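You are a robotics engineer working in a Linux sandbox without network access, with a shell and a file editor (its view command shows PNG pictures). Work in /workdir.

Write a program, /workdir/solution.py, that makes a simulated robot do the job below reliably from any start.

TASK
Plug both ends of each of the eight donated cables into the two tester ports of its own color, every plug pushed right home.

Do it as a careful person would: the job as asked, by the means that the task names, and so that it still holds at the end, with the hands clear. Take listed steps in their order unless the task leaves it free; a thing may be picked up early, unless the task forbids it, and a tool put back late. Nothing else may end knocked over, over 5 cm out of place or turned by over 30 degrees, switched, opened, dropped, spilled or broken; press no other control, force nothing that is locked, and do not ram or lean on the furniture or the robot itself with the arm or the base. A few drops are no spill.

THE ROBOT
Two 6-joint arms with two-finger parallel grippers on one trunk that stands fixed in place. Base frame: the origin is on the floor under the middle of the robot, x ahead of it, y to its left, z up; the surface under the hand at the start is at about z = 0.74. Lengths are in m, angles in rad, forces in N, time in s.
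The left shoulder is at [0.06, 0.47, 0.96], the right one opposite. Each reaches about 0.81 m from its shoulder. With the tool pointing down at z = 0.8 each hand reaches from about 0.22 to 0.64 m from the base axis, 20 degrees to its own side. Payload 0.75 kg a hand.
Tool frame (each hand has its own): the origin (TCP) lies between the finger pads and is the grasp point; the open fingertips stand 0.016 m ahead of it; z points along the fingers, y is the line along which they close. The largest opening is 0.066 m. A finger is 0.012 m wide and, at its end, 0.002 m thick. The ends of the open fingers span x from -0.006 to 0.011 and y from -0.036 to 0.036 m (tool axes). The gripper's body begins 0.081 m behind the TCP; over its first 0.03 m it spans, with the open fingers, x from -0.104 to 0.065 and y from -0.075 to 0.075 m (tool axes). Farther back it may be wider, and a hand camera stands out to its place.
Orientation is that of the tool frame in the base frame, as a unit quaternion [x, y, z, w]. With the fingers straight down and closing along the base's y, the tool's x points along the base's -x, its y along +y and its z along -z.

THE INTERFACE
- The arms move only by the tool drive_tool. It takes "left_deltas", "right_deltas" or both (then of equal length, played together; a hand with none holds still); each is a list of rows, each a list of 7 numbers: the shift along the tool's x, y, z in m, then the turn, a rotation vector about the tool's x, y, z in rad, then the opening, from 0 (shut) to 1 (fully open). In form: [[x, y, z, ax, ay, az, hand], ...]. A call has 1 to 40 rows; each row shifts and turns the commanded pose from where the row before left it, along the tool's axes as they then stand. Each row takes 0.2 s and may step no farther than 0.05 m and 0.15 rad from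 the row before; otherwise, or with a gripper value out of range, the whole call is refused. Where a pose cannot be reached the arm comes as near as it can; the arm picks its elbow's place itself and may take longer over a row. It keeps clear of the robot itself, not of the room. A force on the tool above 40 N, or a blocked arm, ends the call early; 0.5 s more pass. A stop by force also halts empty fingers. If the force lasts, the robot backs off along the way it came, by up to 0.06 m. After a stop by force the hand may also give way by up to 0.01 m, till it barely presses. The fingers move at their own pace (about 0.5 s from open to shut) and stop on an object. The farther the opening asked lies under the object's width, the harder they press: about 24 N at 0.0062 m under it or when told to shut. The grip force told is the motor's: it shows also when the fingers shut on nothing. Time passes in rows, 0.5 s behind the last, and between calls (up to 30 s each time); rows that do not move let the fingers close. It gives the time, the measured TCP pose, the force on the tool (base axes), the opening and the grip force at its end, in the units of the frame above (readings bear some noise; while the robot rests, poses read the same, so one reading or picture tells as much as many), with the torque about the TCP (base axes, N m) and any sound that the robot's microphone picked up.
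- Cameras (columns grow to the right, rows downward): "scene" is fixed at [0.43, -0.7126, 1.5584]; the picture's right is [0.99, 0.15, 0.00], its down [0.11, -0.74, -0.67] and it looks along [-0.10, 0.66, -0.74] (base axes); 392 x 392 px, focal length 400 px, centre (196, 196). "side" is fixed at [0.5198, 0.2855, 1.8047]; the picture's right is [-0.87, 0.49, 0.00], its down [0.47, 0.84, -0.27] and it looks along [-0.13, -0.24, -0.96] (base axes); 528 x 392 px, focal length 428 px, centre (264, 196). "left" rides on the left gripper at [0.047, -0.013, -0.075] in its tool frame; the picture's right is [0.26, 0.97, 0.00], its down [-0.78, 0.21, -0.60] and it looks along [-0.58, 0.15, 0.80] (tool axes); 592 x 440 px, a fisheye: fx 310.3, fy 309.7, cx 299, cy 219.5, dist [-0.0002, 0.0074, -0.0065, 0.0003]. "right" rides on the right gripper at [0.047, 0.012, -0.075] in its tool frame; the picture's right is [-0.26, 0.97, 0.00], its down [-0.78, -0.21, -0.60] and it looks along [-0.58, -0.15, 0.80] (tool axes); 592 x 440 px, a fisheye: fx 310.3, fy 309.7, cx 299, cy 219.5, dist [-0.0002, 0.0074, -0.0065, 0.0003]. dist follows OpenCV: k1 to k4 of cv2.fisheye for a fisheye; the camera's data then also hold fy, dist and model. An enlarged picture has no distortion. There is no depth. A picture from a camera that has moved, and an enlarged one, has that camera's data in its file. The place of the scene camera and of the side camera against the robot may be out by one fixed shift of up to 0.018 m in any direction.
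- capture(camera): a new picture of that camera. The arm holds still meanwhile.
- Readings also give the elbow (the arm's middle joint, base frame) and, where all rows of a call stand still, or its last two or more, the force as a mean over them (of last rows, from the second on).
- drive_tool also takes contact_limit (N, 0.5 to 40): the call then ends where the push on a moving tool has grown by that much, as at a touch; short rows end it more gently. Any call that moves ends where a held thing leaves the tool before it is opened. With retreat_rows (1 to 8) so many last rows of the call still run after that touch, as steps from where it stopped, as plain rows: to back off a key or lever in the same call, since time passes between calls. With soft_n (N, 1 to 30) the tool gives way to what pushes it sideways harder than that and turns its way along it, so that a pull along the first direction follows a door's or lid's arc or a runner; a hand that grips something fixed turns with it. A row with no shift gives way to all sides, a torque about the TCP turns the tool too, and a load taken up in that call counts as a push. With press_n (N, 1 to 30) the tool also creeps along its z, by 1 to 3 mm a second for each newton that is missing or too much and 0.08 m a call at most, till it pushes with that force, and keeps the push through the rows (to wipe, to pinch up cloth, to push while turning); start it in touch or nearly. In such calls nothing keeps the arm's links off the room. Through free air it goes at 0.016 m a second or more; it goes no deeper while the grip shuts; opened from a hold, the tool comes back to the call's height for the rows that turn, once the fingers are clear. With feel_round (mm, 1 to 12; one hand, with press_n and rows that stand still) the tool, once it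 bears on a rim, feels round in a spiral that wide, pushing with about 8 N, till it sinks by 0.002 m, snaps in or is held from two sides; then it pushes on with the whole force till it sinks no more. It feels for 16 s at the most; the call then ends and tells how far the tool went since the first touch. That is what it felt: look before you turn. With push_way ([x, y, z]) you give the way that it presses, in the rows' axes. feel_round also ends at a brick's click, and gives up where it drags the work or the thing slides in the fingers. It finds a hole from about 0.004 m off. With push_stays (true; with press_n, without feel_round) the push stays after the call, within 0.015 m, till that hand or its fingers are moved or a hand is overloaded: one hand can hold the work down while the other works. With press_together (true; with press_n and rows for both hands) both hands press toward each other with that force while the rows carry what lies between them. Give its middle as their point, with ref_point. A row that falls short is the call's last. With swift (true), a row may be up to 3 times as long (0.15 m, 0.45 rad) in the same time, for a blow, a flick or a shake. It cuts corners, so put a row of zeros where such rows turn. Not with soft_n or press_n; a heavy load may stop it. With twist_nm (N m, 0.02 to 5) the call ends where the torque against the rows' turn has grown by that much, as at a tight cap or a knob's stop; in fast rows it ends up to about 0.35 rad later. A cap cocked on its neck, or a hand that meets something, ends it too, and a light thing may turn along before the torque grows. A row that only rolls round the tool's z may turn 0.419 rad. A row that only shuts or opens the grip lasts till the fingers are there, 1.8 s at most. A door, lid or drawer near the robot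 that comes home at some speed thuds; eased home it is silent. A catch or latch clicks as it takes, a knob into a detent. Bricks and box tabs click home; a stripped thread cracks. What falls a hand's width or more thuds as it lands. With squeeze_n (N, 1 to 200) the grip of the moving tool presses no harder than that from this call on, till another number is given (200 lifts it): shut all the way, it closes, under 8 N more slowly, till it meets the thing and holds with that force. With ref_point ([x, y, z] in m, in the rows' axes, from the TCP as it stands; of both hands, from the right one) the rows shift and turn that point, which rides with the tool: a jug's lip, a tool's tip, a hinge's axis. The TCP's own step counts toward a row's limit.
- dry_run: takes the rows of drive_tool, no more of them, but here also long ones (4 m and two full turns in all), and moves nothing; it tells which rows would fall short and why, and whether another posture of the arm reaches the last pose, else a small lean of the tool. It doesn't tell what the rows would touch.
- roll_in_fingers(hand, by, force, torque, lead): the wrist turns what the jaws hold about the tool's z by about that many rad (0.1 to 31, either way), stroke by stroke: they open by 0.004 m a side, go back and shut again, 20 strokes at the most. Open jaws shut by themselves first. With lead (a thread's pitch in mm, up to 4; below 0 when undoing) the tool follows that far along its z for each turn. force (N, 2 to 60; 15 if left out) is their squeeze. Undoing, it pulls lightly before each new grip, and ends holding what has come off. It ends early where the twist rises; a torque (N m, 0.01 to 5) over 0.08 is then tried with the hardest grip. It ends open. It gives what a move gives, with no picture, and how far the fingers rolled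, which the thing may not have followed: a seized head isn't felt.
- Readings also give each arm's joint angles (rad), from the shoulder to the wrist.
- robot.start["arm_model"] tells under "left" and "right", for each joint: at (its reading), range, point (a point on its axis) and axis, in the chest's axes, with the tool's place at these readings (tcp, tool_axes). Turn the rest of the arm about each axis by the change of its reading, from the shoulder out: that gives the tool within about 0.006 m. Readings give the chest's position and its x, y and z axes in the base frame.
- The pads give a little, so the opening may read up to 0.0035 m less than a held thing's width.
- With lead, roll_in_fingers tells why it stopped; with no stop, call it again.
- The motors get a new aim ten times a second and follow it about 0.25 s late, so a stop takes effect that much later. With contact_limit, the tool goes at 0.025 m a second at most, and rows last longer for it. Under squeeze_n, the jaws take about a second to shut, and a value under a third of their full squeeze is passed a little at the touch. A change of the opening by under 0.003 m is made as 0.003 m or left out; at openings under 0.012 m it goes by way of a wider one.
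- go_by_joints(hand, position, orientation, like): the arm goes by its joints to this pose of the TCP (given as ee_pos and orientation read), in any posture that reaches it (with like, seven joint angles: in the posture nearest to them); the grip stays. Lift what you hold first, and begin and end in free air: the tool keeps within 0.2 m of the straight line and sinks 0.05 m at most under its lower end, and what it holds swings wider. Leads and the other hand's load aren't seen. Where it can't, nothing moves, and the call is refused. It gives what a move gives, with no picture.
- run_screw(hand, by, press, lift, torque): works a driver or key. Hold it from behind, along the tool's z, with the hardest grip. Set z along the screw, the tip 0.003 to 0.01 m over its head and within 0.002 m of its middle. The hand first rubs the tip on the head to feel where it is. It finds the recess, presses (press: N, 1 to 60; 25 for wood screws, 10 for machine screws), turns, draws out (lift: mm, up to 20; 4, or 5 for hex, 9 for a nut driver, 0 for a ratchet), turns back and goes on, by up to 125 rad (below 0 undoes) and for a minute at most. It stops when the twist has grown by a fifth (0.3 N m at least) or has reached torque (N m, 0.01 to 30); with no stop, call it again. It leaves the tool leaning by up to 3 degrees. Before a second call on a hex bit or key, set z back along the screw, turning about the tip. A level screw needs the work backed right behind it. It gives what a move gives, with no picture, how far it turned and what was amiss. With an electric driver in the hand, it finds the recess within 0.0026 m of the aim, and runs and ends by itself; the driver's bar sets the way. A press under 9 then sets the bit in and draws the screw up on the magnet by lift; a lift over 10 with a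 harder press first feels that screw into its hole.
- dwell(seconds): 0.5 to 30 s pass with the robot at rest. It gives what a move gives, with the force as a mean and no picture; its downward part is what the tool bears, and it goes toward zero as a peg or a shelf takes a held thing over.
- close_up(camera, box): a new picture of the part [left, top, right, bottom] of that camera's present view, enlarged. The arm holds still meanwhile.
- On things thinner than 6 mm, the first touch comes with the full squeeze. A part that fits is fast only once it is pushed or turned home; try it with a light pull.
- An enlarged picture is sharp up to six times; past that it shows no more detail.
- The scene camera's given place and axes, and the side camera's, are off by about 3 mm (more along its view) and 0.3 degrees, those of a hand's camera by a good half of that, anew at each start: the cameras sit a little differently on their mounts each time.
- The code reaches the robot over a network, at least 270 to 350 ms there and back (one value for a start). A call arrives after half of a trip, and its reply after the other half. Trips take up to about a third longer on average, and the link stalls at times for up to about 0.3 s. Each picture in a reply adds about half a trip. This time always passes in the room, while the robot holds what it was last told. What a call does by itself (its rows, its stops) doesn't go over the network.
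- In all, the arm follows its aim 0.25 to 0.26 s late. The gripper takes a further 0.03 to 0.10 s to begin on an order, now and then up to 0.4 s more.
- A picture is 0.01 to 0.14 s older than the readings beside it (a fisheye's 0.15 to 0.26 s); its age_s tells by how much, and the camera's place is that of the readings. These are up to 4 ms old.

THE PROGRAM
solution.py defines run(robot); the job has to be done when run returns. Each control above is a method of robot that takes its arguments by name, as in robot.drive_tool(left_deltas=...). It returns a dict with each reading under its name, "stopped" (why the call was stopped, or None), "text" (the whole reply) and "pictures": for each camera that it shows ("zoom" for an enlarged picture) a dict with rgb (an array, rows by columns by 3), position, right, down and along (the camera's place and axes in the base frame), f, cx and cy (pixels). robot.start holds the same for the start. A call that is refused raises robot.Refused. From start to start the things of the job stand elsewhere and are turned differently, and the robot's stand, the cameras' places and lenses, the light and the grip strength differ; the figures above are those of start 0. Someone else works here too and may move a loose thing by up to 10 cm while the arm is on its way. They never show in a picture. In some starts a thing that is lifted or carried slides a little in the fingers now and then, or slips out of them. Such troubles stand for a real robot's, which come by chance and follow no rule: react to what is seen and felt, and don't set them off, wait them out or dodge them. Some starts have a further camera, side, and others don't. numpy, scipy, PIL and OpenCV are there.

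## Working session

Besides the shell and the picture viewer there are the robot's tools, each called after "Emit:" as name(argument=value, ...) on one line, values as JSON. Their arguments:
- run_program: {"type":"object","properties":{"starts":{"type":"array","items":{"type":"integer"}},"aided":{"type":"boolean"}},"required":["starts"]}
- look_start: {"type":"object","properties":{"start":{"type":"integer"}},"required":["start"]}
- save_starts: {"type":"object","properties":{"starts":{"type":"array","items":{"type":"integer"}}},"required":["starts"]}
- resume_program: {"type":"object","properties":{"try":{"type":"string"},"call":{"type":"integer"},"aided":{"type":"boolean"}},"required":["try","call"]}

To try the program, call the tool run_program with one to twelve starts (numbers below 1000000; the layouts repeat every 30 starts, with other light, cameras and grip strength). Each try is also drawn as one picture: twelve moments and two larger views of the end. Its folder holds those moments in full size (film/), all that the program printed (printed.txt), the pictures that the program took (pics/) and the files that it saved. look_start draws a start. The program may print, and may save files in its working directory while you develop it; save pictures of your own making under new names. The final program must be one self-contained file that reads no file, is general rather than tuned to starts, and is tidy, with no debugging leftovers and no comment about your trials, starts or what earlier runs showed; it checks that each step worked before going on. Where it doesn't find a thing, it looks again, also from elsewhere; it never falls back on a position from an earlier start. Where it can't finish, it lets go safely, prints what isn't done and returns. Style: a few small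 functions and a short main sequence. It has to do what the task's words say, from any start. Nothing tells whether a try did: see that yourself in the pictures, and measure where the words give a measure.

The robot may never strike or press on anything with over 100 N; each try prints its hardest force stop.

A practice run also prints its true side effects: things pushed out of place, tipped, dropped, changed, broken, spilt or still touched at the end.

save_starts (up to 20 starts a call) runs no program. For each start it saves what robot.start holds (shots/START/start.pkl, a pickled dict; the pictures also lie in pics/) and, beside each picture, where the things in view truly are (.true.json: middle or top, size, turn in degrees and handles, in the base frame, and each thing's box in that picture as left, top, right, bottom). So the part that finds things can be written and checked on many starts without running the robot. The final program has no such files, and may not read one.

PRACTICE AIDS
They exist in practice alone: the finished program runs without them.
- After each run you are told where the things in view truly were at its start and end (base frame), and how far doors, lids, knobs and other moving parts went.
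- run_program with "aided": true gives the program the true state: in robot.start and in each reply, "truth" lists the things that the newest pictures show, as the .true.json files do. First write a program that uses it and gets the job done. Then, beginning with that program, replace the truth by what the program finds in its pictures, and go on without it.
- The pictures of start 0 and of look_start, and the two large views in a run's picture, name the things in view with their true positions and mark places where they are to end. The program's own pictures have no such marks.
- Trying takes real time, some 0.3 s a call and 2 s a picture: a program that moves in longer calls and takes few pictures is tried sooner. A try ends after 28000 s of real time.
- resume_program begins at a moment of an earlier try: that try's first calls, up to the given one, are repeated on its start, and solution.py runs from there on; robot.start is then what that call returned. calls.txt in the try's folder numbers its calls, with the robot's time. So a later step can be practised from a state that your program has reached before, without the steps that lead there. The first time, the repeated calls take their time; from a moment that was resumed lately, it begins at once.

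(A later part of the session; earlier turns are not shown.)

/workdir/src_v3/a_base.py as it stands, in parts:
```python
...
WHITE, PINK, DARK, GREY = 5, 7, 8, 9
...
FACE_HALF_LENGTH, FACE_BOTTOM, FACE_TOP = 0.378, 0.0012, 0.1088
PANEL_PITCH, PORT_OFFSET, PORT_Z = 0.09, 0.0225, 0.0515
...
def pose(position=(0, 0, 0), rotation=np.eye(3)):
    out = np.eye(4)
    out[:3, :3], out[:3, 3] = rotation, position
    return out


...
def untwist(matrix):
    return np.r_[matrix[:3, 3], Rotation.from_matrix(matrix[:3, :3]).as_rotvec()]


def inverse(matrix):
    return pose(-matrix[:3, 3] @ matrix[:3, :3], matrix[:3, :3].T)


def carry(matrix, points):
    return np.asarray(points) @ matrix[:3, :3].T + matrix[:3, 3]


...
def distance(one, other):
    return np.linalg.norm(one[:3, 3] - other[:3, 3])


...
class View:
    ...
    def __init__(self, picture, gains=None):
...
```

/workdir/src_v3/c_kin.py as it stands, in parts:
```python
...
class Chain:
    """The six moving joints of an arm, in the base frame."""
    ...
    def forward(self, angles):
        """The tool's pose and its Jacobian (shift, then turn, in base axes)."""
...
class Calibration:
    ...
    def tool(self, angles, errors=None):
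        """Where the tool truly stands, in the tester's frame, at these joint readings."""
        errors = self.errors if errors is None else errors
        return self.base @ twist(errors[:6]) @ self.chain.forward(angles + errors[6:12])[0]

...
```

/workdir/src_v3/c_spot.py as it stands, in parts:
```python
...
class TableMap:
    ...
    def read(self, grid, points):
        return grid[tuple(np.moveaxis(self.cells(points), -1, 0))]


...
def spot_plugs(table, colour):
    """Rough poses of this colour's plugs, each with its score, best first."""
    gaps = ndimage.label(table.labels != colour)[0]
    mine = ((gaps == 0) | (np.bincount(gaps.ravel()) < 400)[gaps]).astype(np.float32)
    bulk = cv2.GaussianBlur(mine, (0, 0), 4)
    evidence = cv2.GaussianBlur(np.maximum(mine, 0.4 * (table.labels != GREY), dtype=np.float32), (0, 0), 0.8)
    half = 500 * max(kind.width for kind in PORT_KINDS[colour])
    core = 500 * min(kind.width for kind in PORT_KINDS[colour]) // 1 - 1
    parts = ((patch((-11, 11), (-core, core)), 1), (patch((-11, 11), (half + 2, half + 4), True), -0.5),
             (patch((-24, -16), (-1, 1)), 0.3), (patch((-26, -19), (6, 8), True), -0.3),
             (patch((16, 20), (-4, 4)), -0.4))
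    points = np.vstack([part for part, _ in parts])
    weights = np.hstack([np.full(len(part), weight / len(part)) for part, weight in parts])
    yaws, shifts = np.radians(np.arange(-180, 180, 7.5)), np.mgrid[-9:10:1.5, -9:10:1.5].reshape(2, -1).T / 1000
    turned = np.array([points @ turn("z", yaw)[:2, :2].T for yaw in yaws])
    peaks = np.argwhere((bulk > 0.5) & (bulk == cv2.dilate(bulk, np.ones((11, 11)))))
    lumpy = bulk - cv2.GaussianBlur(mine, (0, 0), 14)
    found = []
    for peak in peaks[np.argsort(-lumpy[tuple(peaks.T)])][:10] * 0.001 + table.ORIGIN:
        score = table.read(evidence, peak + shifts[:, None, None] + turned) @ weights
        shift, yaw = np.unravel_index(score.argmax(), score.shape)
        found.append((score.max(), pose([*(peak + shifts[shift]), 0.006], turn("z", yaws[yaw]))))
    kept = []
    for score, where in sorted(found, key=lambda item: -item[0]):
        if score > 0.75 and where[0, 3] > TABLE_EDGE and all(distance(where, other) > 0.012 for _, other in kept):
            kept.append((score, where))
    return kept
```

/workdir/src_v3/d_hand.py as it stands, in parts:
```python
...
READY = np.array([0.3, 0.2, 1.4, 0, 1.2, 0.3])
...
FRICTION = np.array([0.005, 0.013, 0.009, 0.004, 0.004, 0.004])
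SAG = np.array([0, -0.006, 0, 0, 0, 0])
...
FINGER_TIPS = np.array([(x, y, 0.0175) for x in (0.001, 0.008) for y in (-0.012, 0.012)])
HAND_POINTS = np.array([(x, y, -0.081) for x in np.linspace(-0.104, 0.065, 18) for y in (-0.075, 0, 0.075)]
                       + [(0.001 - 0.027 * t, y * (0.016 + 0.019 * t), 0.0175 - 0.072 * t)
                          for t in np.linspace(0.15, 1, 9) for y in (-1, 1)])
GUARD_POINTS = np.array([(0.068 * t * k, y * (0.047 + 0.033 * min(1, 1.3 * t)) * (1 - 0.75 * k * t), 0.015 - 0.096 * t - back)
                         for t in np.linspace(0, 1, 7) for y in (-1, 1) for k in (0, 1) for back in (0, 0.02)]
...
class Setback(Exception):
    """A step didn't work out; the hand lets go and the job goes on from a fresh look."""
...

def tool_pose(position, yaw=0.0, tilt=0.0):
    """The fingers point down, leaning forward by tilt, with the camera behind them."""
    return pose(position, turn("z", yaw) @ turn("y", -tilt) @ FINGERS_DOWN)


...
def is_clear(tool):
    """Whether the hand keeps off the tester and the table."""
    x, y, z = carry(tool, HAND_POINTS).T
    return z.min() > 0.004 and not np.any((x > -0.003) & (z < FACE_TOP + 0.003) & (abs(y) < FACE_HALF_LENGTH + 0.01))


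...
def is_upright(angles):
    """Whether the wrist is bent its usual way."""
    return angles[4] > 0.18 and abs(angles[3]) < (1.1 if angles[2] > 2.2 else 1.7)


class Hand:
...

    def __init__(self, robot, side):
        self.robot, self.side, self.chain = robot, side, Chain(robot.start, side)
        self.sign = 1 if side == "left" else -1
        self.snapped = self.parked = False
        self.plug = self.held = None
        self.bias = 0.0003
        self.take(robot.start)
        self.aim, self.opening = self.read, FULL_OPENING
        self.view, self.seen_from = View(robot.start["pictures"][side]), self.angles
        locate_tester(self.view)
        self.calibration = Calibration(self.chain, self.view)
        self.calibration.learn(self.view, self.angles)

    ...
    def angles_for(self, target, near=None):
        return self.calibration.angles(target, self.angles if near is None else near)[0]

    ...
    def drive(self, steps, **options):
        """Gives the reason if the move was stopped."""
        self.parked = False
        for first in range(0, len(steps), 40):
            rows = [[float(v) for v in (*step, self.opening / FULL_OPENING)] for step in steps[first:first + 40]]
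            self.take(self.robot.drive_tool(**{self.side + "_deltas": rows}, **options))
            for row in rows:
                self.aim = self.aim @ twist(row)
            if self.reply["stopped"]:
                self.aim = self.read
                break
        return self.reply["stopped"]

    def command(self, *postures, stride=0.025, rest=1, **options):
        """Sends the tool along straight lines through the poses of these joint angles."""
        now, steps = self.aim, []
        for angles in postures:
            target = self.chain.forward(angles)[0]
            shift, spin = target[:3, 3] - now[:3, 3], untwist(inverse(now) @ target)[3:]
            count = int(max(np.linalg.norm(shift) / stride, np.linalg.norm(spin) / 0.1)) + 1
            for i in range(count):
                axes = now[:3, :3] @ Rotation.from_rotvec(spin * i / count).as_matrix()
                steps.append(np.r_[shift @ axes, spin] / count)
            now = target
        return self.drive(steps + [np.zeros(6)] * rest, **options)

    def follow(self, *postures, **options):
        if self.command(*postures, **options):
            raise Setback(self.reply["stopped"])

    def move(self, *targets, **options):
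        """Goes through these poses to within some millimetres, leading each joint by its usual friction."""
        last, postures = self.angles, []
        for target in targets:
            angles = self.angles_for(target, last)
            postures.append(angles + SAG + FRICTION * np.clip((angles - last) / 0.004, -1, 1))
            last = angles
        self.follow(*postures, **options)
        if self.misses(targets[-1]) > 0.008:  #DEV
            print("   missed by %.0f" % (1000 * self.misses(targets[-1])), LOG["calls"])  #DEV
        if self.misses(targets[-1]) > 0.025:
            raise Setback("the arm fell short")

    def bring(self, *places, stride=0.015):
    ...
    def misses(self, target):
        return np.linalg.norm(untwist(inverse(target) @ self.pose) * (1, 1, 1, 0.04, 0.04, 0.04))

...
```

```bash
cd /workdir && cat src/b_tester.py src/c_plug.py src/y_dev.py && cat tools/go.sh tools/build.sh tools/sum.py tools/brief.py
```

```text
# ---------------------------------------------------------------- the tester

def face_edges():
    """Points on the face's printed edges, their bright-to-dark directions and the colour of the bright side."""
    rows = []

    def rectangle(y, half, sign, colour, corner):
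        for side in (-1, 1):
            rows.extend((y + t, PORT_Z + side * half[1], 0, side * sign, colour)
                        for t in np.arange(corner - half[0], half[0] - corner + 1e-4, 0.0035))
            rows.extend((y + side * half[0], PORT_Z + t, side * sign, 0, colour)
                        for t in np.arange(corner - half[1], half[1] - corner + 1e-4, 0.0025))

    for colour in range(8):
        rectangle(panel_y(colour), PANEL_HALF, 1, colour, 0.0057)
        for side in (-1, 1):
            rectangle(panel_y(colour) + side * PORT_OFFSET, BEZEL_HALF, -1, colour, 0.0039)
    for y in np.arange(-0.37, 0.371, 0.005):
        rows += [(y, FACE_BOTTOM, 0, 1, GREY), (y, FACE_TOP, 0, -1, GREY)]
    rows = np.array(rows)
    flat = np.zeros((len(rows), 1))
    colours = np.where(rows[:, 4] == WHITE, GREY, rows[:, 4]).astype(int)
    return np.hstack([flat, rows[:, :2]]), np.hstack([flat, rows[:, 2:4]]), colours


FACE_POINTS, FACE_NORMALS, FACE_COLOURS = face_edges()


def match_face(view, reach):
    """Looks up to reach pixels either side of each model edge for the real one."""
    pixels = view.project(FACE_POINTS)
    along = view.project(FACE_POINTS + 1e-4 * np.cross(FACE_NORMALS, (1, 0, 0))) - pixels
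    across = view.project(FACE_POINTS + 1e-4 * FACE_NORMALS) - pixels
    normals = unit(along[:, ::-1] * (1, -1))
    scale = np.sum(normals * across, axis=1) * 10
    normals *= np.sign(scale)[:, None]
    index = np.flatnonzero(view.inside(pixels, 4) & (abs(scale) > 0.3))
    if not len(index):
        return index, np.zeros((0, 2)), np.zeros((0, 2))
    offsets = np.arange(-reach - 4, reach + 4.1, 0.5)
    profile = view.sample(pixels[index, None] + normals[index, None] * offsets[:, None])
    value = profile.max(2)
    strength, place = find_steps(value, 3)
    bright, dark = np.roll(value, 5, 1), np.roll(value, -5, 1)
    labels = np.roll(classify(profile), 5, 1)
    strength *= (labels == FACE_COLOURS[index, None]) & (bright > 1.4 * dark) & (dark > 0.02)
    strength *= abs(offsets) <= reach
    best = np.argmax(np.minimum(strength, 0.1) * (1 - 0.3 * abs(offsets) / reach) + 0.02 * strength, axis=1)
    rows = np.arange(len(index))
    found = strength[rows, best] > 0.03
    index, shift = index[found], offsets[0] + 0.5 * place[rows, best][found]
    return index, pixels[index] + normals[index] * shift[:, None], normals[index]


def snap_face(view, reach):
    """Turns the view by up to reach pixels so that the panels' colours lie inside their model edges."""
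    panel = abs(FACE_POINTS[:, 2] - PORT_Z) < 0.03
    bright = view.project((FACE_POINTS - 0.0025 * FACE_NORMALS)[panel])
    dark = view.project((FACE_POINTS + 0.0025 * FACE_NORMALS)[panel])
    seen = view.inside(bright, -reach) & (np.linalg.norm(bright - dark, axis=1) > 1.5)
    labels = np.pad(classify(view.rgb), 3 * reach + 200, constant_values=DARK)
    shifts = np.stack(np.meshgrid(*[np.arange(-reach, reach + 1, 2)] * 2), -1).reshape(-1, 2)

    def shows(pixels):
        at = np.clip(np.rint(pixels[seen]), -2 * reach - 190, view.size + 2 * reach + 190).astype(int)
        at = at[None] + shifts[:, None] + 3 * reach + 200
        return labels[at[..., 1], at[..., 0]] == FACE_COLOURS[panel][seen]

    score = (shows(bright) & ~shows(dark)) @ np.where(FACE_COLOURS[panel][seen] == GREY, 0.4, 1)
    du, dv = shifts[np.argmax(score * (1 - 0.2 * np.linalg.norm(shifts, axis=1) / reach))] / view.focal
    view.pose = view.pose @ twist([0, 0, 0, dv, -du, 0])


def track_face(view, expected, prior, reaches):
    """Fits the view's pose to the face, as a step from the expected pose.

    Gives the step, its covariance, and how many coloured edge points agree with it.
    """
    step, doubt, agree = untwist(inverse(expected) @ view.pose), prior, 0
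    for reach in reaches:
        index, pixels, normals = match_face(view, reach)
        if len(index) < 12:
            return step, prior, 0

        def residuals(x):
            return np.sum((view.project(FACE_POINTS[index], expected @ twist(x)) - pixels) * normals, axis=1)

        step, doubt = robust_fit(residuals, prior, max(0.25 * reach, 0.7), step)
        view.pose = expected @ twist(step)
        agree = np.sum((abs(residuals(step)) < 0.8) & (FACE_COLOURS[index] != GREY))
    return step, doubt, agree


def search_tester(view):
    """Candidate poses of the tester in the base frame, best first, from the colours of its panels and top strips."""
    points, colours = [], []
    for colour in (c for c in range(8) if c != WHITE):
        y = panel_y(colour)
        points += [(0, y + dy, PORT_Z + dz) for dy, dz in ((0, 0), (-0.03, 0.014), (0.03, -0.014))]
        points += [(0.016, y + dy, FACE_TOP) for dy in (-0.03, 0, 0.03)]
        colours += [colour] * 6
    labels = classify(view.rgb)
    maps = np.array([cv2.GaussianBlur((labels == c).astype(np.float32), (0, 0), 2.5) for c in range(8)])
    maps = np.minimum(maps, 0.5)
    shifts = np.stack(np.meshgrid(np.arange(0.36, 0.76, 0.007), np.arange(-0.3, 0.3, 0.01),
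                                  TABLE_Z + np.array([-0.02, 0, 0.02])), -1).reshape(-1, 3)
    found = []
    for yaw in np.radians(np.arange(-24, 25, 3)):
        pixels = view.project((np.array(points) @ turn("z", yaw).T)[None] + shifts[:, None])
        column, row = np.moveaxis(np.clip(np.rint(pixels), 0, view.size - 1).astype(int), -1, 0)
        score = (maps[colours, row, column] * view.inside(pixels)).sum(1)
        found.append((score.max(), pose(shifts[score.argmax()], turn("z", yaw))))
    return [where for _, where in sorted(found, key=lambda item: -item[0])[:4]]


def locate_tester(view):
    """Sets the view's pose with no prior knowledge; gives the number of edge points that agree."""
    results = []
    for where in search_tester(view):
        view.pose = inverse(where) @ view.read
        agree = track_face(view, view.pose, spread([0.02] * 3, [0.05] * 3), (8, 6, 4, 3, 2, 2))[2]
        results.append((agree, view.pose))
    agree, view.pose = max(results, key=lambda item: item[0])
    return agree


# ---------------------------------------------------------------- plugs

Kind = namedtuple("Kind", "name round width height tip")
USB_A = Kind("USB-A", False, 0.017, 0.0109, 0.009)
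USB_C = Kind("USB-C", False, 0.014, 0.0102, 0.006)
NETWORK = Kind("network", False, 0.015, 0.0138, 0.013)
VIDEO = Kind("video", False, 0.021, 0.0118, 0.009)
SMALL_JACK = Kind("small jack", True, 0.0122, 0.0122, 0.014)
LARGE_JACK = Kind("large jack", True, 0.0147, 0.0147, 0.030)
BARREL = Kind("barrel", True, 0.0128, 0.0128, 0.010)
PORT_KINDS = ((USB_A, USB_C), (NETWORK,) * 2, (SMALL_JACK,) * 2, (VIDEO,) * 2,
              (LARGE_JACK,) * 2, (USB_C,) * 2, (BARREL,) * 2, (USB_A, BARREL))
HALF_BODY, SLEEVE_LENGTH, CORNER = 0.014, 0.012, 0.0019


def ring(x, radius, count=32):
    angles = np.arange(count) * 2 * np.pi / count
    return np.c_[np.full(count, x), radius * np.cos(angles), radius * np.sin(angles)]


def body_points(kind):
    """Points whose hull is the plug's body; the origin is its middle, x points to the tip."""
    core = np.array([HALF_BODY, kind.width / 2, kind.height / 2]) - CORNER
    if kind.round:
        front = [ring(core[0] + CORNER * np.sin(a), core[1] + CORNER * np.cos(a)) for a in np.linspace(0, np.pi / 2, 4)]
        return np.vstack(front + [ring(-0.0123, kind.width / 2), ring(-HALF_BODY, core[1])])
    eighth = unit(np.array([(i, j, 4 - i - j) for i in range(5) for j in range(5 - i)], float))
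    signs = np.array([(i, j, k) for i in (-1, 1) for j in (-1, 1) for k in (-1, 1)])
    return ((core + CORNER * eighth)[None] * signs[:, None]).reshape(-1, 3)


SLEEVE = np.vstack([ring(-HALF_BODY, 0.0044, 12), ring(-HALF_BODY - SLEEVE_LENGTH, 0.0028, 12)])


def outline(view, kind, where, count=120):
    """Evenly spaced points of the body's silhouette: in the plug's frame, in the picture, and their outward normals."""
    points = body_points(kind)
    pixels = view.project(carry(where, points))
    hull = cv2.convexHull(pixels.astype(np.float32), returnPoints=False)[:, 0]
    hull = np.r_[hull, hull[0]]
    sides = np.diff(pixels[hull], axis=0)
    run = np.r_[0, np.cumsum(np.linalg.norm(sides, axis=1))]
    at = (np.arange(count) + 0.5) * run[-1] / count
    points = np.transpose([np.interp(at, run, axis) for axis in points[hull].T])
    normals = unit(sides[np.searchsorted(run, at) - 1][:, ::-1] * (1, -1))
    pixels = view.project(carry(where, points))
    normals *= np.sign(np.sum(normals * (pixels - pixels.mean(0)), axis=1))[:, None]
    sleeve = cv2.convexHull(view.project(carry(where, SLEEVE)).astype(np.float32))
    free = np.array([cv2.pointPolygonTest(sleeve, (float(u), float(v)), True) < -0.008 * run[-1] for u, v in pixels])
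    keep = free & view.inside(pixels, 3)
    return points[keep], pixels[keep], normals[keep]


def colour_signal(rgb, colour):
    """How strongly each pixel shows the given cable colour."""
    if colour == WHITE:
        return 2 * rgb.min(-1) - rgb.max(-1)
    pure = cv2.cvtColor(np.float32([[[HUES[colour], 1, 1]]]), cv2.COLOR_HSV2RGB)[0, 0]
    axis = unit(pure - pure.mean())
    chroma = rgb - rgb.mean(-1, keepdims=True)
    along = chroma @ axis
    return along - 2 * np.maximum(abs(chroma @ np.cross(axis, unit(np.ones(3)))) - 0.15 * along, 0)


def match_outline(view, colour, kind, where, reach, part):
    """Finds the body's real edge within reach (m) of each silhouette point of that part: all, ends or rear."""
    points, pixels, normals = outline(view, kind, where)
    if part != "all":
        across = unit(view.project(carry(where, points + (0, 1e-4, 0))) - pixels)
        clear = (points[:, 0] < -0.009) | (abs(np.sum(across * normals, axis=1)) < 0.5 if part == "ends" else points[:, 0] < -0.004)
        points, pixels, normals = points[clear], pixels[clear], normals[clear]
    if not len(points):
        return points, pixels, normals
    per_metre = view.focal[0] / np.linalg.norm(where[:3, 3] - view.pose[:3, 3])
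    pace = max(0.5, per_metre * reach / 25)
    reach, width = max(reach * per_metre, 2), int(np.clip(2.5 / pace, 2, 4))
    offsets = np.arange(-reach - (width + 2) * pace, reach + (width + 2.5) * pace, pace)
    signal = colour_signal(view.sample(pixels[:, None] + normals[:, None] * offsets[:, None]), colour)
    strength, place = find_steps(ndimage.gaussian_filter1d(signal, 0.7 / pace, axis=1), width)
    level = np.percentile(signal[:, 0], 70)
    if colour == WHITE:
        strength *= np.roll(signal, width, 1) > 0.6 * level
    else:
        strength *= np.roll(signal, -2 * width, 1) < 0.6 * np.roll(signal, 2 * width, 1)
    best, rows = np.argmax(strength * (1 - 0.4 * abs(offsets) / reach), axis=1), np.arange(len(points))
    found = strength[rows, best] > max(0.025, (0.05 if colour == WHITE else 0.15) * level)
    shift = offsets[0] + pace * place[rows, best]
    return points[found], (pixels + normals * shift[:, None])[found], normals[found]


def fit_plug(views, colour, kind, where, slack, reaches, part="all", pivot=0.0):
    """Moves a plug's pose, within slack (its own axes), onto its silhouettes; gives the pose and the share that agrees.

    It turns about the point at pivot on its axis. A seventh unknown lets the silhouette swell or shrink a little,
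    as it does with light and blur.
    """
    step, share, hinge = np.zeros(7), 0.0, pose(pivot * np.eye(3)[0])
    scales = [view.focal[0] / distance(where, view.pose) for view in views]

    def moved(x):
        return where @ hinge @ twist(x) @ inverse(hinge)

    def residuals(x):
        return np.hstack([np.sum((view.project(carry(moved(x), points)) - pixels) * normals, axis=1) / scale + x[6]
                          for view, scale, (points, pixels, normals) in zip(views, scales, edges)])

    for reach in reaches:
        edges = [match_outline(view, colour, kind, moved(step), reach, part) for view in views]
        if sum(len(points) for points, _, _ in edges) < 12:
            return where, 0.0
        step, _ = robust_fit(residuals, spread(slack, 5e-5), max(0.2 * reach, 0.7 / min(scales)), step)
        share = np.sum(abs(residuals(step)) < max(0.0003, 0.8 / min(scales))) / 120 / len(views)
    return moved(step), share


# DEV
import pickle, time
np.set_printoptions(precision=2, suppress=True, linewidth=200)
LOG = {"pics": {}, "calls": 0, "t0": time.time()}


def fmt(T):
    return np.round(np.r_[T[:3, 3] * 1000, np.degrees(Rotation.from_matrix(T[:3, :3]).as_euler("xyz"))], 1)


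def mark(bench):
    robots = [h.robot for h in bench.hands]
    for h in bench.hands:
        h.robot = None
    tables, bench.tables = bench.tables, []
    views = [h.view for h in bench.hands]
    import copy
    for h in bench.hands:
        h.view = copy.copy(h.view); h.view.rgb = None; h.reply = {k: v for k, v in h.reply.items() if k != "pictures"}
    state = pickle.dumps(bench)
    for h, v in zip(bench.hands, views):
        h.view = v
    bench.tables = tables
    for h, r in zip(bench.hands, robots):
        h.robot = r
    import zlib
    open("state_%d.z" % LOG["calls"], "wb").write(zlib.compress(state, 1))
    pickle.dump(LOG, open("log.pkl", "wb"))
    return "call %d real %d" % (LOG["calls"], time.time() - LOG["t0"])


class Counted:
    def __init__(self, robot):
        self.robot, self.start, self.Refused = robot, robot.start, robot.Refused

    def __getattr__(self, name):
        def call(**kw):
            LOG["calls"] += 1
            return getattr(self.robot, name)(**kw)
        return call


def logged(method):
    def wrapped(hand, *args):
        view = method(hand, *args)
        LOG["pics"][LOG["calls"]] = dict(pose=view.pose, tool=hand.pose, gains=view.gains, side=hand.side, kind=method.__name__, args=args)
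        return view
    return wrapped


def draw(kind, *wheres):
    LOG["pics"][max(LOG["pics"])]["draw"] = [(kind, w, c) for w, c in zip(wheres[::-1], ((0, 255, 255), (255, 0, 255)))]


_drive = Hand.drive


def drive(hand, steps, **options):
    before = hand.angles
    out = _drive(hand, steps, **options)
    LOG.setdefault("drives", []).append(dict(call=LOG["calls"], side=hand.side, before=before, aim=hand.chain.solve(hand.aim, hand.angles)[0],
        angles=hand.angles, wrench=hand.wrench, held=hand.held, plug=hand.plug, snapped=hand.snapped, options=options, rows=len(steps), t=hand.reply["time_s"], real=time.time(), pose=hand.pose, width=hand.width, stopped=out))
    return out


Hand.drive = drive
Hand.look, Hand.look_at = logged(Hand.look), logged(Hand.look_at)
_run = run


def run(robot):
    try:
        _run(Counted(robot))
    finally:
        print("cpu %d" % time.process_time())
        print((" " * 100 + "\n") * 40)
        pickle.dump(LOG, open("log.pkl", "wb"))
#!/bin/bash
# freeze the present build and point solution.py at it; extra lines from $1
cd /workdir; bash tools/build.sh; python3 -c "import core" || exit 1
n=core_$(date +%d%H%M%S); cp core.py frozen/$n.py
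printf "import sys; sys.path[:0]=['/workdir/frozen']\nfrom $n import *\n$1\n" > solution.py; cat solution.py
#!/bin/bash
cd /workdir; cat src/[a-y]_*.py > core.py
import sys,glob,re
from collections import Counter
tot=Counter()
for d in sorted(glob.glob('/workdir/runs/%s*'%sys.argv[1])):
    L=open(d+'/printed.txt').read().splitlines(); call=0; col=''; ev=[]; c=Counter()
    for l in L:
        m=re.search(r'^(\w+) t=\d+ call (\d+) real (\d+)',l)
        if m: col,call,real=m.group(1),int(m.group(2)),int(m.group(3))
        if 'SETBACK' in l: ev.append("%s@%d:%s"%(col[:3],call,l.split('SETBACK ')[1][:34])); tot[l.split('SETBACK ')[1][:30]]+=1
        if 'MIRAGE' in l: ev.append("%s@%d:mirage"%(col[:3],call)); tot['mirage']+=1
        for k in ('clear','spread','wait'):
            if l.startswith(' '+k): c[k]+=1
        if l.startswith('  to '): c['moves']+=1
        if l.startswith('  insert'): c['insert']+=1
        if l.startswith('  press width'): c['press']+=1
        if l.startswith('  push') and l.endswith('SNAP'): c['snap']+=1
    nd=[re.sub(r'Not done: the (\w+) plug in the (\w).*',r'\1-\2',l) for l in L if l.startswith('Not done')]
    print(d[-7:],"real",real,[l for l in L if l.startswith('cpu')],dict(c),"NOT DONE" if nd else "OK",*nd)
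    if len(sys.argv)<3:
        out=[]
        for e in ev:
            if out and out[-1][0].split(':',1)[1]==e.split(':',1)[1] and out[-1][0][:3]==e[:3]: out[-1][1]+=1
            else: out.append([e,1])
        print("     ","; ".join(e+(" x%d"%n if n>1 else "") for e,n in out))
print(tot)
import sys,re,glob
f=sorted(glob.glob('/workdir/runs/%s*'%sys.argv[1]))[0]+'/printed.txt'
lo=int(sys.argv[2]) if len(sys.argv)>2 else 0; hi=int(sys.argv[3]) if len(sys.argv)>3 else 99999
skip=('fits','at grip','near') if len(sys.argv)<5 else ()
call=0
for l in open(f):
    l=l.rstrip()
    m=re.search(r'call (\d+) real',l)
    if m: call=int(m.group(1)); l=l[:l.index(' real')]
    if not l or not lo<=call<=hi or l.strip().startswith(skip): continue
    if l.startswith('  push') and skip:
        t=l.split()[1:]
        if len(t)>7: l='  push '+' '.join(t[:2]+['..%d..'%len(t)]+t[-4:])
    print(re.sub(r'\s+',' ',l).replace('[ ','[').replace('Port(colour=','P(').replace('side=','')[:260])
```

```bash
cd /workdir && grep -h -i "out of reach" runs/027_start39/calls.txt | head -5; grep -rl "out of reach" runs/027_start39 | head; python3 tools/brief.py 027_start36 860 1000 full | cut -c1-420 | head -60; cat tools/t_spot2.py
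```

```text
runs/027_start39/printed.txt
orange t=1385 call 863
 port 1 [0. 0. 0. 0. 0. 0.] share 0.00
 port -1 [-2.7 0.3 0.3 -0. 0. -0.5] share 0.29
 askew [-1.8 0.1 -0.4 0.3 -1. 0.3] [28.2 0.3 0.3] share 0.29
 press width 5.1 tilt 25 [0.2 -0.4 0.8 0.2 0. -0. ]
orange t=1428 call 892
 survey 2 ora(-197 68 97)
 fits [0.93 0.87]
 inspect large jack [-197.8 65.5 7.4 0. -0. 98.8] share 0.93
 insert P(4, 1) right effort 29 tilt 45 roll 0
 at grip [-0.4 -0.1 0.2 0.2 -0.1 -0.1] None
 width 13.6 of 14.7 along -2.0 gaps [12. 12.]
 measure [-0.6 0.8 0.8 0. -0.4 -0. ] share 0.44
 missed by 203 907
 SETBACK the arm fell short
 missed by 163 909
 recover the arm fell short
 missed by 71 910
 recover the arm fell short
 missed by 74 912
 recover the arm fell short
orange t=1469 call 914
 port 1 [0. 0. 0. 0. 0. 0.] share 0.00
 port -1 [-3.4 0.1 0.3 0. 0.1 -1.3] share 0.30
 askew [-3.6 0.2 0.2 -0.2 1.8 -0.9] [26.3 -0.4 -1.2] share 0.28
 press width 5.1 tilt 25 [-0.1 -0.6 0.1 0.2 0.1 -0.2]
orange t=1515 call 943
 port 1 [0. 0. 0. 0. 0. 0.] share 0.00
 port -1 [-3.5 0.2 0.3 -0. 0. -0.7] share 0.29
 askew [-3.8 0.2 0.2 -0.3 1.9 -1.4] [26.1 -0.9 -1.3] share 0.29
 press width 5.1 tilt 25 [-0. -0.5 0.6 0.1 0. 0.2]
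 push 26.4,0.1,0.4@0/13 26.5,0.5,-0.1@2/17 26.5,0.4,-0.1@4/17 26.6,0.3,-0.1@6/15 26.6,0.5,-0.2@8/20 26.7,0.5,-0.3@10/21 26.7,0.2,-0.2@13/21 26.8,0.8,-0.3@15/22 27.2,0.6,-0.1@17/25 27.4,1.0,-0.1@19/29 28.9,0.7,0.3@21/28 28.9,0.7,0.2@21/33 29.0,1.0,0.0@23/37 no
orange t=1558 call 970
 port 1 [0. 0. 0. 0. 0. 0.] share 0.00
 port -1 [-2.5 0. 0.3 -0. 0. 1. ] share 0.31
 survey 2 ora(-234 73 112)
 fits [0.93 0.87]
 inspect large jack [-234.6 70.9 7.4 0. -0. 114.7] share 0.93
 insert P(4, 1) right effort 29 tilt 45 roll 0
 at grip [0.1 -1.3 -0.1 -0.3 0.2 -0.4] None
 width 13.4 of 14.7 along -2.0 gaps [12. 12.]
 measure [-1. 0.7 0.9 0. -0.3 0.1] share 0.40
 missed by 197 988
 SETBACK the arm fell short
 missed by 45 989
 recover the arm fell short
 missed by 19 990
 missed by 200 991
 recover the arm fell short
 missed by 57 993
 recover the arm fell short
orange t=1601 call 995
 port 1 [0. 0. 0. 0. 0. 0.] share 0.00
 port -1 [-2.9 0.1 0.3 -0. 0. 0.8] share 0.30
 survey 2 ora(-248 41 119)
 missed by 9 1003
 fits [0.93 0.87]
 inspect large jack [-248.3 39.2 7.4 0. -0. 121.9] share 0.93
 insert P(4, 1) right effort 29 tilt 45 roll 0
 at grip [-0.4 -0.4 -0.1 -0.2 -0. -0.1] None
import sys,re; sys.path[:0]=['/workdir','/workdir/tools','/tmp']
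from dev import *
import spot_exp as S, zlib
from core import *
data=pickle.load(open('/workdir/v/spot.pkl','rb'))
S.OTHER,S.DK,S.BACK,S.HID=map(float,sys.argv[1:5])
res=[]; seen=set()
for run,k,c,where,ts in data:
    key=(run,c,tuple(np.round(where[:2,3]*200)))
    if key in seen: continue
    seen.add(key); sights=[]
    for v,tool,z in ts:
        t=S.TableMap.__new__(S.TableMap); t.labels=np.frombuffer(zlib.decompress(z),np.uint8).reshape(t.SHAPE)
        sights+=[(s,w,v) for s,w in S.spot_plugs(t,c) if abs(w[1,3]-tool[1])<0.25]
    kept=[]
    for s,w,v in sorted(sights,key=lambda x:-x[0]):
        if not overlaps(Plug(c,None,w),[Plug(c,None,o[1]) for o in kept]): kept.append((s,w,v))
    near=[x for x in kept if distance(at_height(x[1],0),at_height(where,0))<0.014]
    if not near: res.append((run,k,c,0,0,0,0,0)); continue
    s,w,v=near[0]; err=np.degrees((heading(w)-heading(where)+np.pi)%(2*np.pi)-np.pi)
    res.append((run,k,c,s,err,1000*distance(at_height(w,0),at_height(where,0)),kept[2][0] if len(kept)>2 else 0,v,kept[2][1][:2,3] if len(kept)>2 else None))
print(sys.argv[1:],len(res),'missed',[(r[0][-2:],r[1],r[2]) for r in res if r[3]==0])
print(' flips',[(r[0][-2:],r[1],r[2],round(r[3],2),int(r[4])) for r in res if abs(r[4])>25])
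for c in range(8):
    R=[r for r in res if r[2]==c and r[3]>0]
    print(' ',COLOURS[c],len(R),'true',np.round(np.percentile([r[3] for r in R],[0,5,20,50]),2),'third',[(r[0][-2:],r[7],round(r[6],2),np.round(1000*r[8]).astype(int).tolist()) for r in sorted(R,key=lambda r:-r[6])[:3] if r[6]>0])
```

```bash
cd /workdir && ls runs/027_start39 | head -20; head -c 1500 runs/027_start39/calls.txt; echo; grep -n -i "reach" runs/027_start39/calls.txt | head -3; grep -rn -i "reach" runs/02*/*.txt runs/0[01]*/*.txt | grep -v "SETBACK\|recover" | cut -c1-330 | head -8; cat /tmp/spot_exp.py | tail -40; sed -n '/call 863/,/call 892/p' runs/027_start36/printed.txt | cut -c1-600
```

```text
calls.txt
film
film.png
log.pkl
pics
printed.txt
solution.py
state_1007.z
state_1011.z
state_1015.z
state_1018.z
state_1021.z
state_1040.z
state_1059.z
state_1078.z
state_109.z
state_1097.z
state_1100.z
state_1104.z
state_1117.z
1 5.9 s drive_tool
2 8.2 s drive_tool
3 8.6 s capture
4 11.0 s drive_tool
5 11.4 s capture
6 13.9 s drive_tool
7 14.3 s capture
8 17.1 s drive_tool
9 17.4 s capture
10 20.4 s drive_tool
11 20.8 s capture
12 23.7 s drive_tool
13 25.5 s drive_tool
14 25.9 s capture
15 28.5 s drive_tool
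16 28.9 s capture
17 31.5 s drive_tool
18 31.8 s capture
19 34.5 s drive_tool
20 34.9 s capture
21 37.9 s drive_tool
22 38.2 s capture
23 43.3 s drive_tool
24 45.3 s drive_tool
25 45.6 s capture
26 48.8 s drive_tool
27 49.1 s capture
28 52.3 s drive_tool
29 52.7 s capture
30 53.5 s close_up
31 55.5 s drive_tool
32 57.2 s drive_tool
33 59.1 s drive_tool
34 61.0 s drive_tool
35 62.7 s drive_tool
36 63.0 s close_up
37 66.3 s drive_tool
38 66.7 s capture
39 67.3 s close_up
40 69.0 s drive_tool
41 69.3 s capture
42 71.3 s drive_tool
43 73.1 s drive_tool
44 74.7 s drive_tool
45 76.0 s drive_tool
46 77.2 s drive_tool
47 78.6 s drive_tool
48 79.9 s drive_tool
49 81.2 s drive_tool
50 82.5 s drive_tool
51 83.8 s drive_tool
52 85.4 s drive_tool
53 86.9 s drive_tool
54 88.1 s drive_tool
55 89.6 s drive_tool
56 90.8 s drive_tool
57 92.3 s drive_tool
58 94.6 s drive_tool
59 96.3 s drive_tool
60 98.0 s drive_tool
61 101.3 s drive_tool
62 101.7 s capture
63 104.8 s drive_tool
64 105.2 s capture
65 108.6 s drive_tool
66 109.0 s capture
67 109.9 s close_up
68 111.9 s drive_tool
69 113.6 s drive_tool
70 115.5 s drive_tool
71 117.3 s drive_tool
72 119.0 s drive_tool
73 119.4 s close_up
74 122.5 s drive_tool
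75 122.8
runs/023_start0/printed.txt:1:(0.76, 0, 30, 45, 'left hand would fall short: row 1, 2, 3, 4, 5, 6, 19, 20, 21, 22, 23, 24, 25, 26, 27, 28, 29, 30 (row 1: joint 2 at its end (1 is at the shoulder); short by 0.026 m and 0.087 rad; no clear posture reaches the last pose from here)')
runs/028_start9/printed.txt:73:left hand out of reach, approached as far as the arm can: row 8 (row 8: joint 5 at its end (1 is at the shoulder); short by 0.036 m and 0.0 rad)
runs/007_start0/printed.txt:47:every row is in reach
runs/007_start0/printed.txt:48:left hand would fall short: row 1 (row 1: the arm is stretched; short by 0.299 m and 0.0 rad; no clear posture reaches the last pose from here)
runs/018_start8/printed.txt:1:[ 301.7 -505.5  760.   180.    26.7  172.3] [-0.15  0.24  2.82 -0.02 -0.38  0.  ] ['stopped', 'text', 'right hand would fall short', 'pictures'] right hand would fall short: row 2 (row 2: the arm can't take that pose from this posture; short by 0.064 m and 0.0 rad; another posture of the arm reaches
runs/018_start8/printed.txt:2:[ 379.3 -503.7  800.  -180.    32.6  175.9] [-0.12  0.15  2.62 -0.14 -0.2   0.09] ['stopped', 'text', 'right hand would fall short', 'pictures'] right hand would fall short: row 2 (row 2: the arm can't take that pose from this posture; short by 0.047 m and 0.0 rad; another posture of the arm reaches
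runs/018_start8/printed.txt:3:[ 245.7 -434.2  760.   180.    30.9  131.4] [ 0.77  0.29  2.78 -1.41  0.55  3.01] ['stopped', 'text', 'right hand would fall short', 'pictures'] right hand would fall short: row 2 (row 2: the arm would meet the robot's body; short by 0.078 m and 0.0 rad; no clear posture reaches the last pose from h
    def read(self, grid, points):
        return grid[tuple(np.moveaxis(self.cells(points), -1, 0))]


def patch(x_range, y_range, mirror=False):
    points = np.mgrid[x_range[0]:x_range[1] + 0.1:2, y_range[0]:y_range[1] + 0.1:2].reshape(2, -1).T / 1000
    return np.vstack([points, points * (1, -1)]) if mirror else points


def spot_plugs(table, colour):
    """Rough poses of this colour's plugs, each with its score, best first. One that is partly hidden scores less."""
    gaps = ndimage.label(table.labels != colour)[0]
    mine = ((gaps == 0) | (np.bincount(gaps.ravel()) < 400)[gaps]).astype(np.float32)
    bulk = cv2.GaussianBlur(mine, (0, 0), 4)
    evidence = cv2.GaussianBlur(np.maximum(mine, OTHER * (table.labels != GREY) * (table.labels != DARK) + DK * (table.labels == DARK), dtype=np.float32), (0, 0), 0.8)
    hidden = cv2.blur(cv2.morphologyEx((table.labels == DARK).astype(np.float32), cv2.MORPH_OPEN, np.ones((15, 15))), (25, 25))
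    half = 500 * max(kind.width for kind in PORT_KINDS[colour])
    core = 500 * min(kind.width for kind in PORT_KINDS[colour]) // 1 - 1
    parts = ((patch((-11, 11), (-core, core)), 1), (patch((-11, 11), (half + 2, half + 4), True), -0.5),
             (patch((-24, -16), (-1, 1)), 0.3), (patch((-26, -19), (6, 8), True), -0.3),
             (patch((16, 20), (-4, 4)), -0.4))
    points = np.vstack([part for part, _ in parts])
    weights = np.hstack([np.full(len(part), weight / len(part)) for part, weight in parts])
    yaws, shifts = np.radians(np.arange(-180, 180, 7.5)), np.mgrid[-9:10:1.5, -9:10:1.5].reshape(2, -1).T / 1000
    turned = np.array([points @ turn("z", yaw)[:2, :2].T for yaw in yaws])
    peaks = np.argwhere((bulk > 0.5) & (bulk == cv2.dilate(bulk, np.ones((11, 11)))))
    lumpy = bulk - cv2.GaussianBlur(mine, (0, 0), 14)
    found = []
    for peak in peaks[np.argsort(-lumpy[tuple(peaks.T)])][:10] * 0.001 + table.ORIGIN:
        score = table.read(evidence, peak + shifts[:, None, None] + turned) @ weights - BACK * np.maximum(abs(yaws) - 1.9, 0)
        shift, yaw = np.unravel_index(score.argmax(), score.shape)
        found.append((score.max() - HID * table.read(hidden, peak), pose([*(peak + shifts[shift]), 0.006], turn("z", yaws[yaw]))))
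    kept = []
    for score, where in sorted(found, key=lambda item: -item[0]):
        if score > 0.6 and where[0, 3] > TABLE_EDGE and all(distance(where, other) > 0.012 for _, other in kept):
            kept.append((score, where))
    return kept


OTHER, DK, BACK, HID = 0.4, 0.4, 0, 0
orange t=1385 call 863 real 1545
  port 1 [0. 0. 0. 0. 0. 0.] share 0.00
  port -1 [-2.7  0.3  0.3 -0.   0.  -0.5] share 0.29
  askew [-1.8  0.1 -0.4  0.3 -1.   0.3] [28.2  0.3  0.3] share 0.29
  press width 5.1 tilt 25 [ 0.2 -0.4  0.8  0.2  0.  -0. ]
orange t=1428 call 892 real 1595
```

```bash
cd /workdir && python3 - <<'EOF'
import re
def sub(path, old, new, count=1):
    s=open(path).read()
    assert s.count(old)>=1, (path, old)
    assert count!=1 or s.count(old)==1, (path, old, s.count(old))
    open(path,'w').write(s.replace(old,new))

# ---- base
sub('src/a_base.py','''def carry(matrix, points):''','''def between(one, other, share):
    """The pose that lies this share of the straight way from one to the other."""
    spin = untwist(inverse(one) @ other)[3:]
    return pose(one[:3, 3] + share * (other - one)[:3, 3], one[:3, :3] @ Rotation.from_rotvec(share * spin).as_matrix())


def carry(matrix, points):''')

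# ---- hand
H='src/d_hand.py'
sub(H,'''HAND_POINTS = np.array([(x, y, -0.081) for x in np.linspace(-0.104, 0.065, 18) for y in (-0.075, 0, 0.075)]
                       + [(0.001 - 0.027 * t, y * (0.016 + 0.019 * t), 0.0175 - 0.072 * t)
                          for t in np.linspace(0.15, 1, 9) for y in (-1, 1)])
''','''FINGER_POINTS = np.array([(0.001 - 0.027 * t, y * (0.016 + 0.019 * t), 0.0175 - 0.072 * t)
                          for t in np.linspace(0.15, 1, 9) for y in (-1, 1)])
BODY_POINTS = np.array([(x, y, z) for x in np.linspace(-0.104, 0.065, 18) for y in (-0.075, 0, 0.075) for z in (-0.081, -0.11, -0.14)])
''')
sub(H,'''    """Whether the hand keeps off the tester and the table."""
    x, y, z = carry(tool, HAND_POINTS).T
    return z.min() > 0.004 and not np.any((x > -0.003) & (z < FACE_TOP + 0.003) & (abs(y) < FACE_HALF_LENGTH + 0.01))
''','''    """Whether the hand keeps off the tester and the table, and its body off the plugs that are in."""
    x, y, z = carry(tool, np.vstack([FINGER_POINTS, BODY_POINTS])).T
    blocked = (x > -0.003) & (z < FACE_TOP + 0.003)
    blocked[len(FINGER_POINTS):] |= ((x > -0.045) & (z < PORT_Z + 0.014))[len(FINGER_POINTS):]
    return z.min() > 0.004 and not np.any(blocked & (abs(y) < FACE_HALF_LENGTH + 0.01))
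''')
sub(H,'''def tool_pose(position''','''class Jam(Setback):
    """The fingers didn't get down beside a plug."""


def tool_pose(position''')
sub(H,'''    def __init__(self, robot, side):
        self.robot, self.side, self.chain = robot, side, Chain(robot.start, side)
''','''    def __init__(self, robot, side, filled):
        self.robot, self.side, self.filled, self.chain = robot, side, filled, Chain(robot.start, side)
''')
sub(H,'''            if self.reply["stopped"]:
                self.aim = self.read
                break
''','''            if self.reply["stopped"] or "out of reach" in self.reply["text"]:
                self.aim = self.read
                break
''')
sub(H,'''            target = self.chain.forward(angles)[0]
            shift, spin = target[:3, 3] - now[:3, 3], untwist(inverse(now) @ target)[3:]
            count = int(max(np.linalg.norm(shift) / stride, np.linalg.norm(spin) / 0.1)) + 1
            for i in range(count):
                axes = now[:3, :3] @ Rotation.from_rotvec(spin * i / count).as_matrix()
                steps.append(np.r_[shift @ axes, spin] / count)
            now = target
''','''            target = self.chain.forward(angles)[0]
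            count = int(max(distance(now, target) / stride, np.linalg.norm(untwist(inverse(now) @ target)[3:]) / 0.1)) + 1
            line = [between(now, target, share) for share in np.linspace(0, 1, count + 1)]
            steps += [untwist(inverse(one) @ other) for one, other in zip(line, line[1:])]
            now = target
''')
sub(H,'''    def move(self, *targets, **options):
        """Goes through these poses to within some millimetres, leading each joint by its usual friction."""
        last, postures = self.angles, []
        for target in targets:
            angles = self.angles_for(target, last)
            postures.append(angles + SAG + FRICTION * np.clip((angles - last) / 0.004, -1, 1))
            last = angles
        self.follow(*postures, **options)
        if self.misses(targets[-1]) > 0.008:  #DEV
            print("   missed by %.0f" % (1000 * self.misses(targets[-1])), LOG["calls"])  #DEV
        if self.misses(targets[-1]) > 0.025:
            raise Setback("the arm fell short")
''','''    def path(self, start, target):
        """Postures that lead straight to target. Where the wrist would flip over on the way, it turns evenly instead."""
        goal = self.angles_for(target, start)
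        if abs(goal - start).max() > 0.5:
            goal = min((self.calibration.angles(target, near) for near in (READY, start)),
                       key=lambda solved: (solved[1] > 1e-4, not is_upright(solved[0])))[0]
        shares = np.linspace(0, 1, int(abs(goal - start)[3:].max() / 0.25) + 2)[1:-1]
        line = [(between(self.calibration.tool(start), target, share), start + share * (goal - start)) for share in shares]
        straight = [(self.angles_for(tool, even), even) for tool, even in line]
        if all(is_upright(angles) and abs(angles - even).max() < 0.5 for angles, even in straight):
            return [goal]
        print("   even path", np.round(start, 2), np.round(goal, 2))  #DEV
        return [self.angles_for(pose(tool[:3, 3], self.calibration.tool(even)[:3, :3]), even) for tool, even in line] + [goal]

    def move(self, *targets, **options):
        """Goes through these poses to within some millimetres, leading each joint by its usual friction."""
        postures = [self.angles]
        for target in targets:
            postures += self.path(postures[-1], target)
        self.follow(*(angles + SAG + FRICTION * np.clip((angles - last) / 0.004, -1, 1)
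                      for last, angles in zip(postures, postures[1:])), **options)
        if self.misses(targets[-1]) > 0.008:  #DEV
            print("   missed by %.0f" % (1000 * self.misses(targets[-1])), LOG["calls"], self.reply["text"].split("time_s")[0][:300])  #DEV
        if self.misses(targets[-1]) > 0.025:
            raise Setback("the arm fell short")
''')

# ---- spot
S='src/c_spot.py'
sub(S,"0.4 * (table.labels != GREY), dtype","0.3 * (table.labels < DARK), dtype")
sub(S,"+ turned) @ weights\n","+ turned) @ weights - 0.15 * np.maximum(abs(yaws) - 1.9, 0)\n")
sub(S,"if score > 0.75 and","if score > 0.7 and")
EOF
sed -n 60,90p runs/028_start9/printed.txt | cut -c1-300
```

```text
right_elbow: [0.1389, -0.372, 1.239]
left joints allow a turn about the tool's z of: [4.363, -1.745]
chest position: [-0.0, 0.0003, 0.9599]
chest axes: [[1.0, 0.0, 0.0], [0.0, 1.0, 0.0], [0.0, 0.0, 1.0]] [-175.2  252.1  101.   179.7   24.3 -179.5]
time_s: 19.7
left_ee_pos: [0.3756, 0.335, 1.2714]
left_orientation: [-0.023, 0.994, -0.002, 0.105]
left_force: [-8.3, 4.5, -12.5]
left_torque: [-0.13, -0.06, 0.01]
left_width: 0.066
left_grasp_force: 0.1
left_joint angles: [0.457, 0.134, 0.0, 0.625, -0.113, 2.192, 0.428]
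left_elbow: [0.1491, 0.4261, 1.249]
left hand out of reach, approached as far as the arm can: row 8 (row 8: joint 5 at its end (1 is at the shoulder); short by 0.036 m and 0.0 rad)
right_ee_pos: [0.3241, -0.1411, 1.0393]
right_orientation: [-0.003, 1.0, -0.008, -0.006]
right_force: [2.1, 3.2, 2.0]
right_torque: [-0.09, 0.05, -0.01]
right_width: 0.066
right_grasp_force: 0.0
right_joint angles: [0.895, 0.229, 0.0, 1.34, 0.0, 1.593, 0.89]
right_elbow: [0.1389, -0.372, 1.239]
left joints allow a turn about the tool's z of: [3.491, -2.618]
chest position: [-0.0, 0.0003, 0.9599]
chest axes: [[1.0, 0.0, 0.0], [0.0, 1.0, 0.0], [0.0, 0.0, 1.0]] [-158.8  304.4  531.1 -179.5   11.9 -179.4]
time_s: 20.8
left_ee_pos: [0.387, 0.3298, 1.2314]
left_orientation: [-0.014, 0.995, 0.001, 0.101]
left_force: [7.6, -4.1, 9.2]
left_torque: [0.07, 0.01, -0.07]
left_width: 0.066
```

```bash
cd /workdir && cat runs/028_start9/solution.py; grep -n "chest axes\|out of reach\|left_ee_pos" runs/028_start9/printed.txt | cut -c1-200
```

```text
import sys; sys.path[:0]=['/workdir']
from core import *
def run(robot):
    robot=Counted(robot)
    b=Bench(robot); h=b.hands[0]
    h.move(tool_pose([-0.1,0.4,0.2],0,0.4))
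    h.move(tool_pose([-0.05,0.4,0.08],-0.52,0.44))
    print(h.angles)
    h.command(h.angles_for(tool_pose([-0.17,0.4,0.1],-0.52,0.44)),h.angles_for(tool_pose([-0.17,0.25,0.1],0,0.44),READY))
    print(h.reply['text'], fmt(h.pose), h.angles)
    h.drive([np.zeros(6)]*2); print(h.reply['text'], fmt(h.pose))
    h.drive([np.r_[0,0,-0.004,0,0,0]]*2); print(h.reply['text'], fmt(h.pose))
    h.aim=h.read
    h.straighten(tool_pose([-0.1,0.3,0.25],0,0.2))
    h.drive([np.r_[0,0,-0.04,0,0,0]]*10); print(h.reply['text'], fmt(h.pose))
    h.drive([np.r_[0,0,0.04,0,0,0]]*1); print(h.reply['text'], fmt(h.pose))
3:left_ee_pos: [0.3653, 0.2807, 0.8399]
21:chest axes: [[1.0, 0.0, 0.0], [0.0, 1.0, 0.0], [0.0, 0.0, 1.0]] [-172.5  250.6   99.7 -179.6   24.8 -179.5] [ 0.71  0.13  2.3  -0.68  0.47  1.33]
23:left_ee_pos: [0.3655, 0.2805, 0.84]
43:chest axes: [[1.0, 0.0, 0.0], [0.0, 1.0, 0.0], [0.0, 0.0, 1.0]] [-172.3  250.4   99.7 -179.6   24.9 -179.5]
45:left_ee_pos: [0.3625, 0.2821, 0.8412]
63:chest axes: [[1.0, 0.0, 0.0], [0.0, 1.0, 0.0], [0.0, 0.0, 1.0]] [-175.2  252.1  101.   179.7   24.3 -179.5]
65:left_ee_pos: [0.3756, 0.335, 1.2714]
73:left hand out of reach, approached as far as the arm can: row 8 (row 8: joint 5 at its end (1 is at the shoulder); short by 0.036 m and 0.0 rad)
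84:chest axes: [[1.0, 0.0, 0.0], [0.0, 1.0, 0.0], [0.0, 0.0, 1.0]] [-158.8  304.4  531.1 -179.5   11.9 -179.4]
86:left_ee_pos: [0.387, 0.3298, 1.2314]
104:chest axes: [[1.0, 0.0, 0.0], [0.0, 1.0, 0.0], [0.0, 0.0, 1.0]] [-147.7  298.8  491.1 -180.    11.4  179.5]
```

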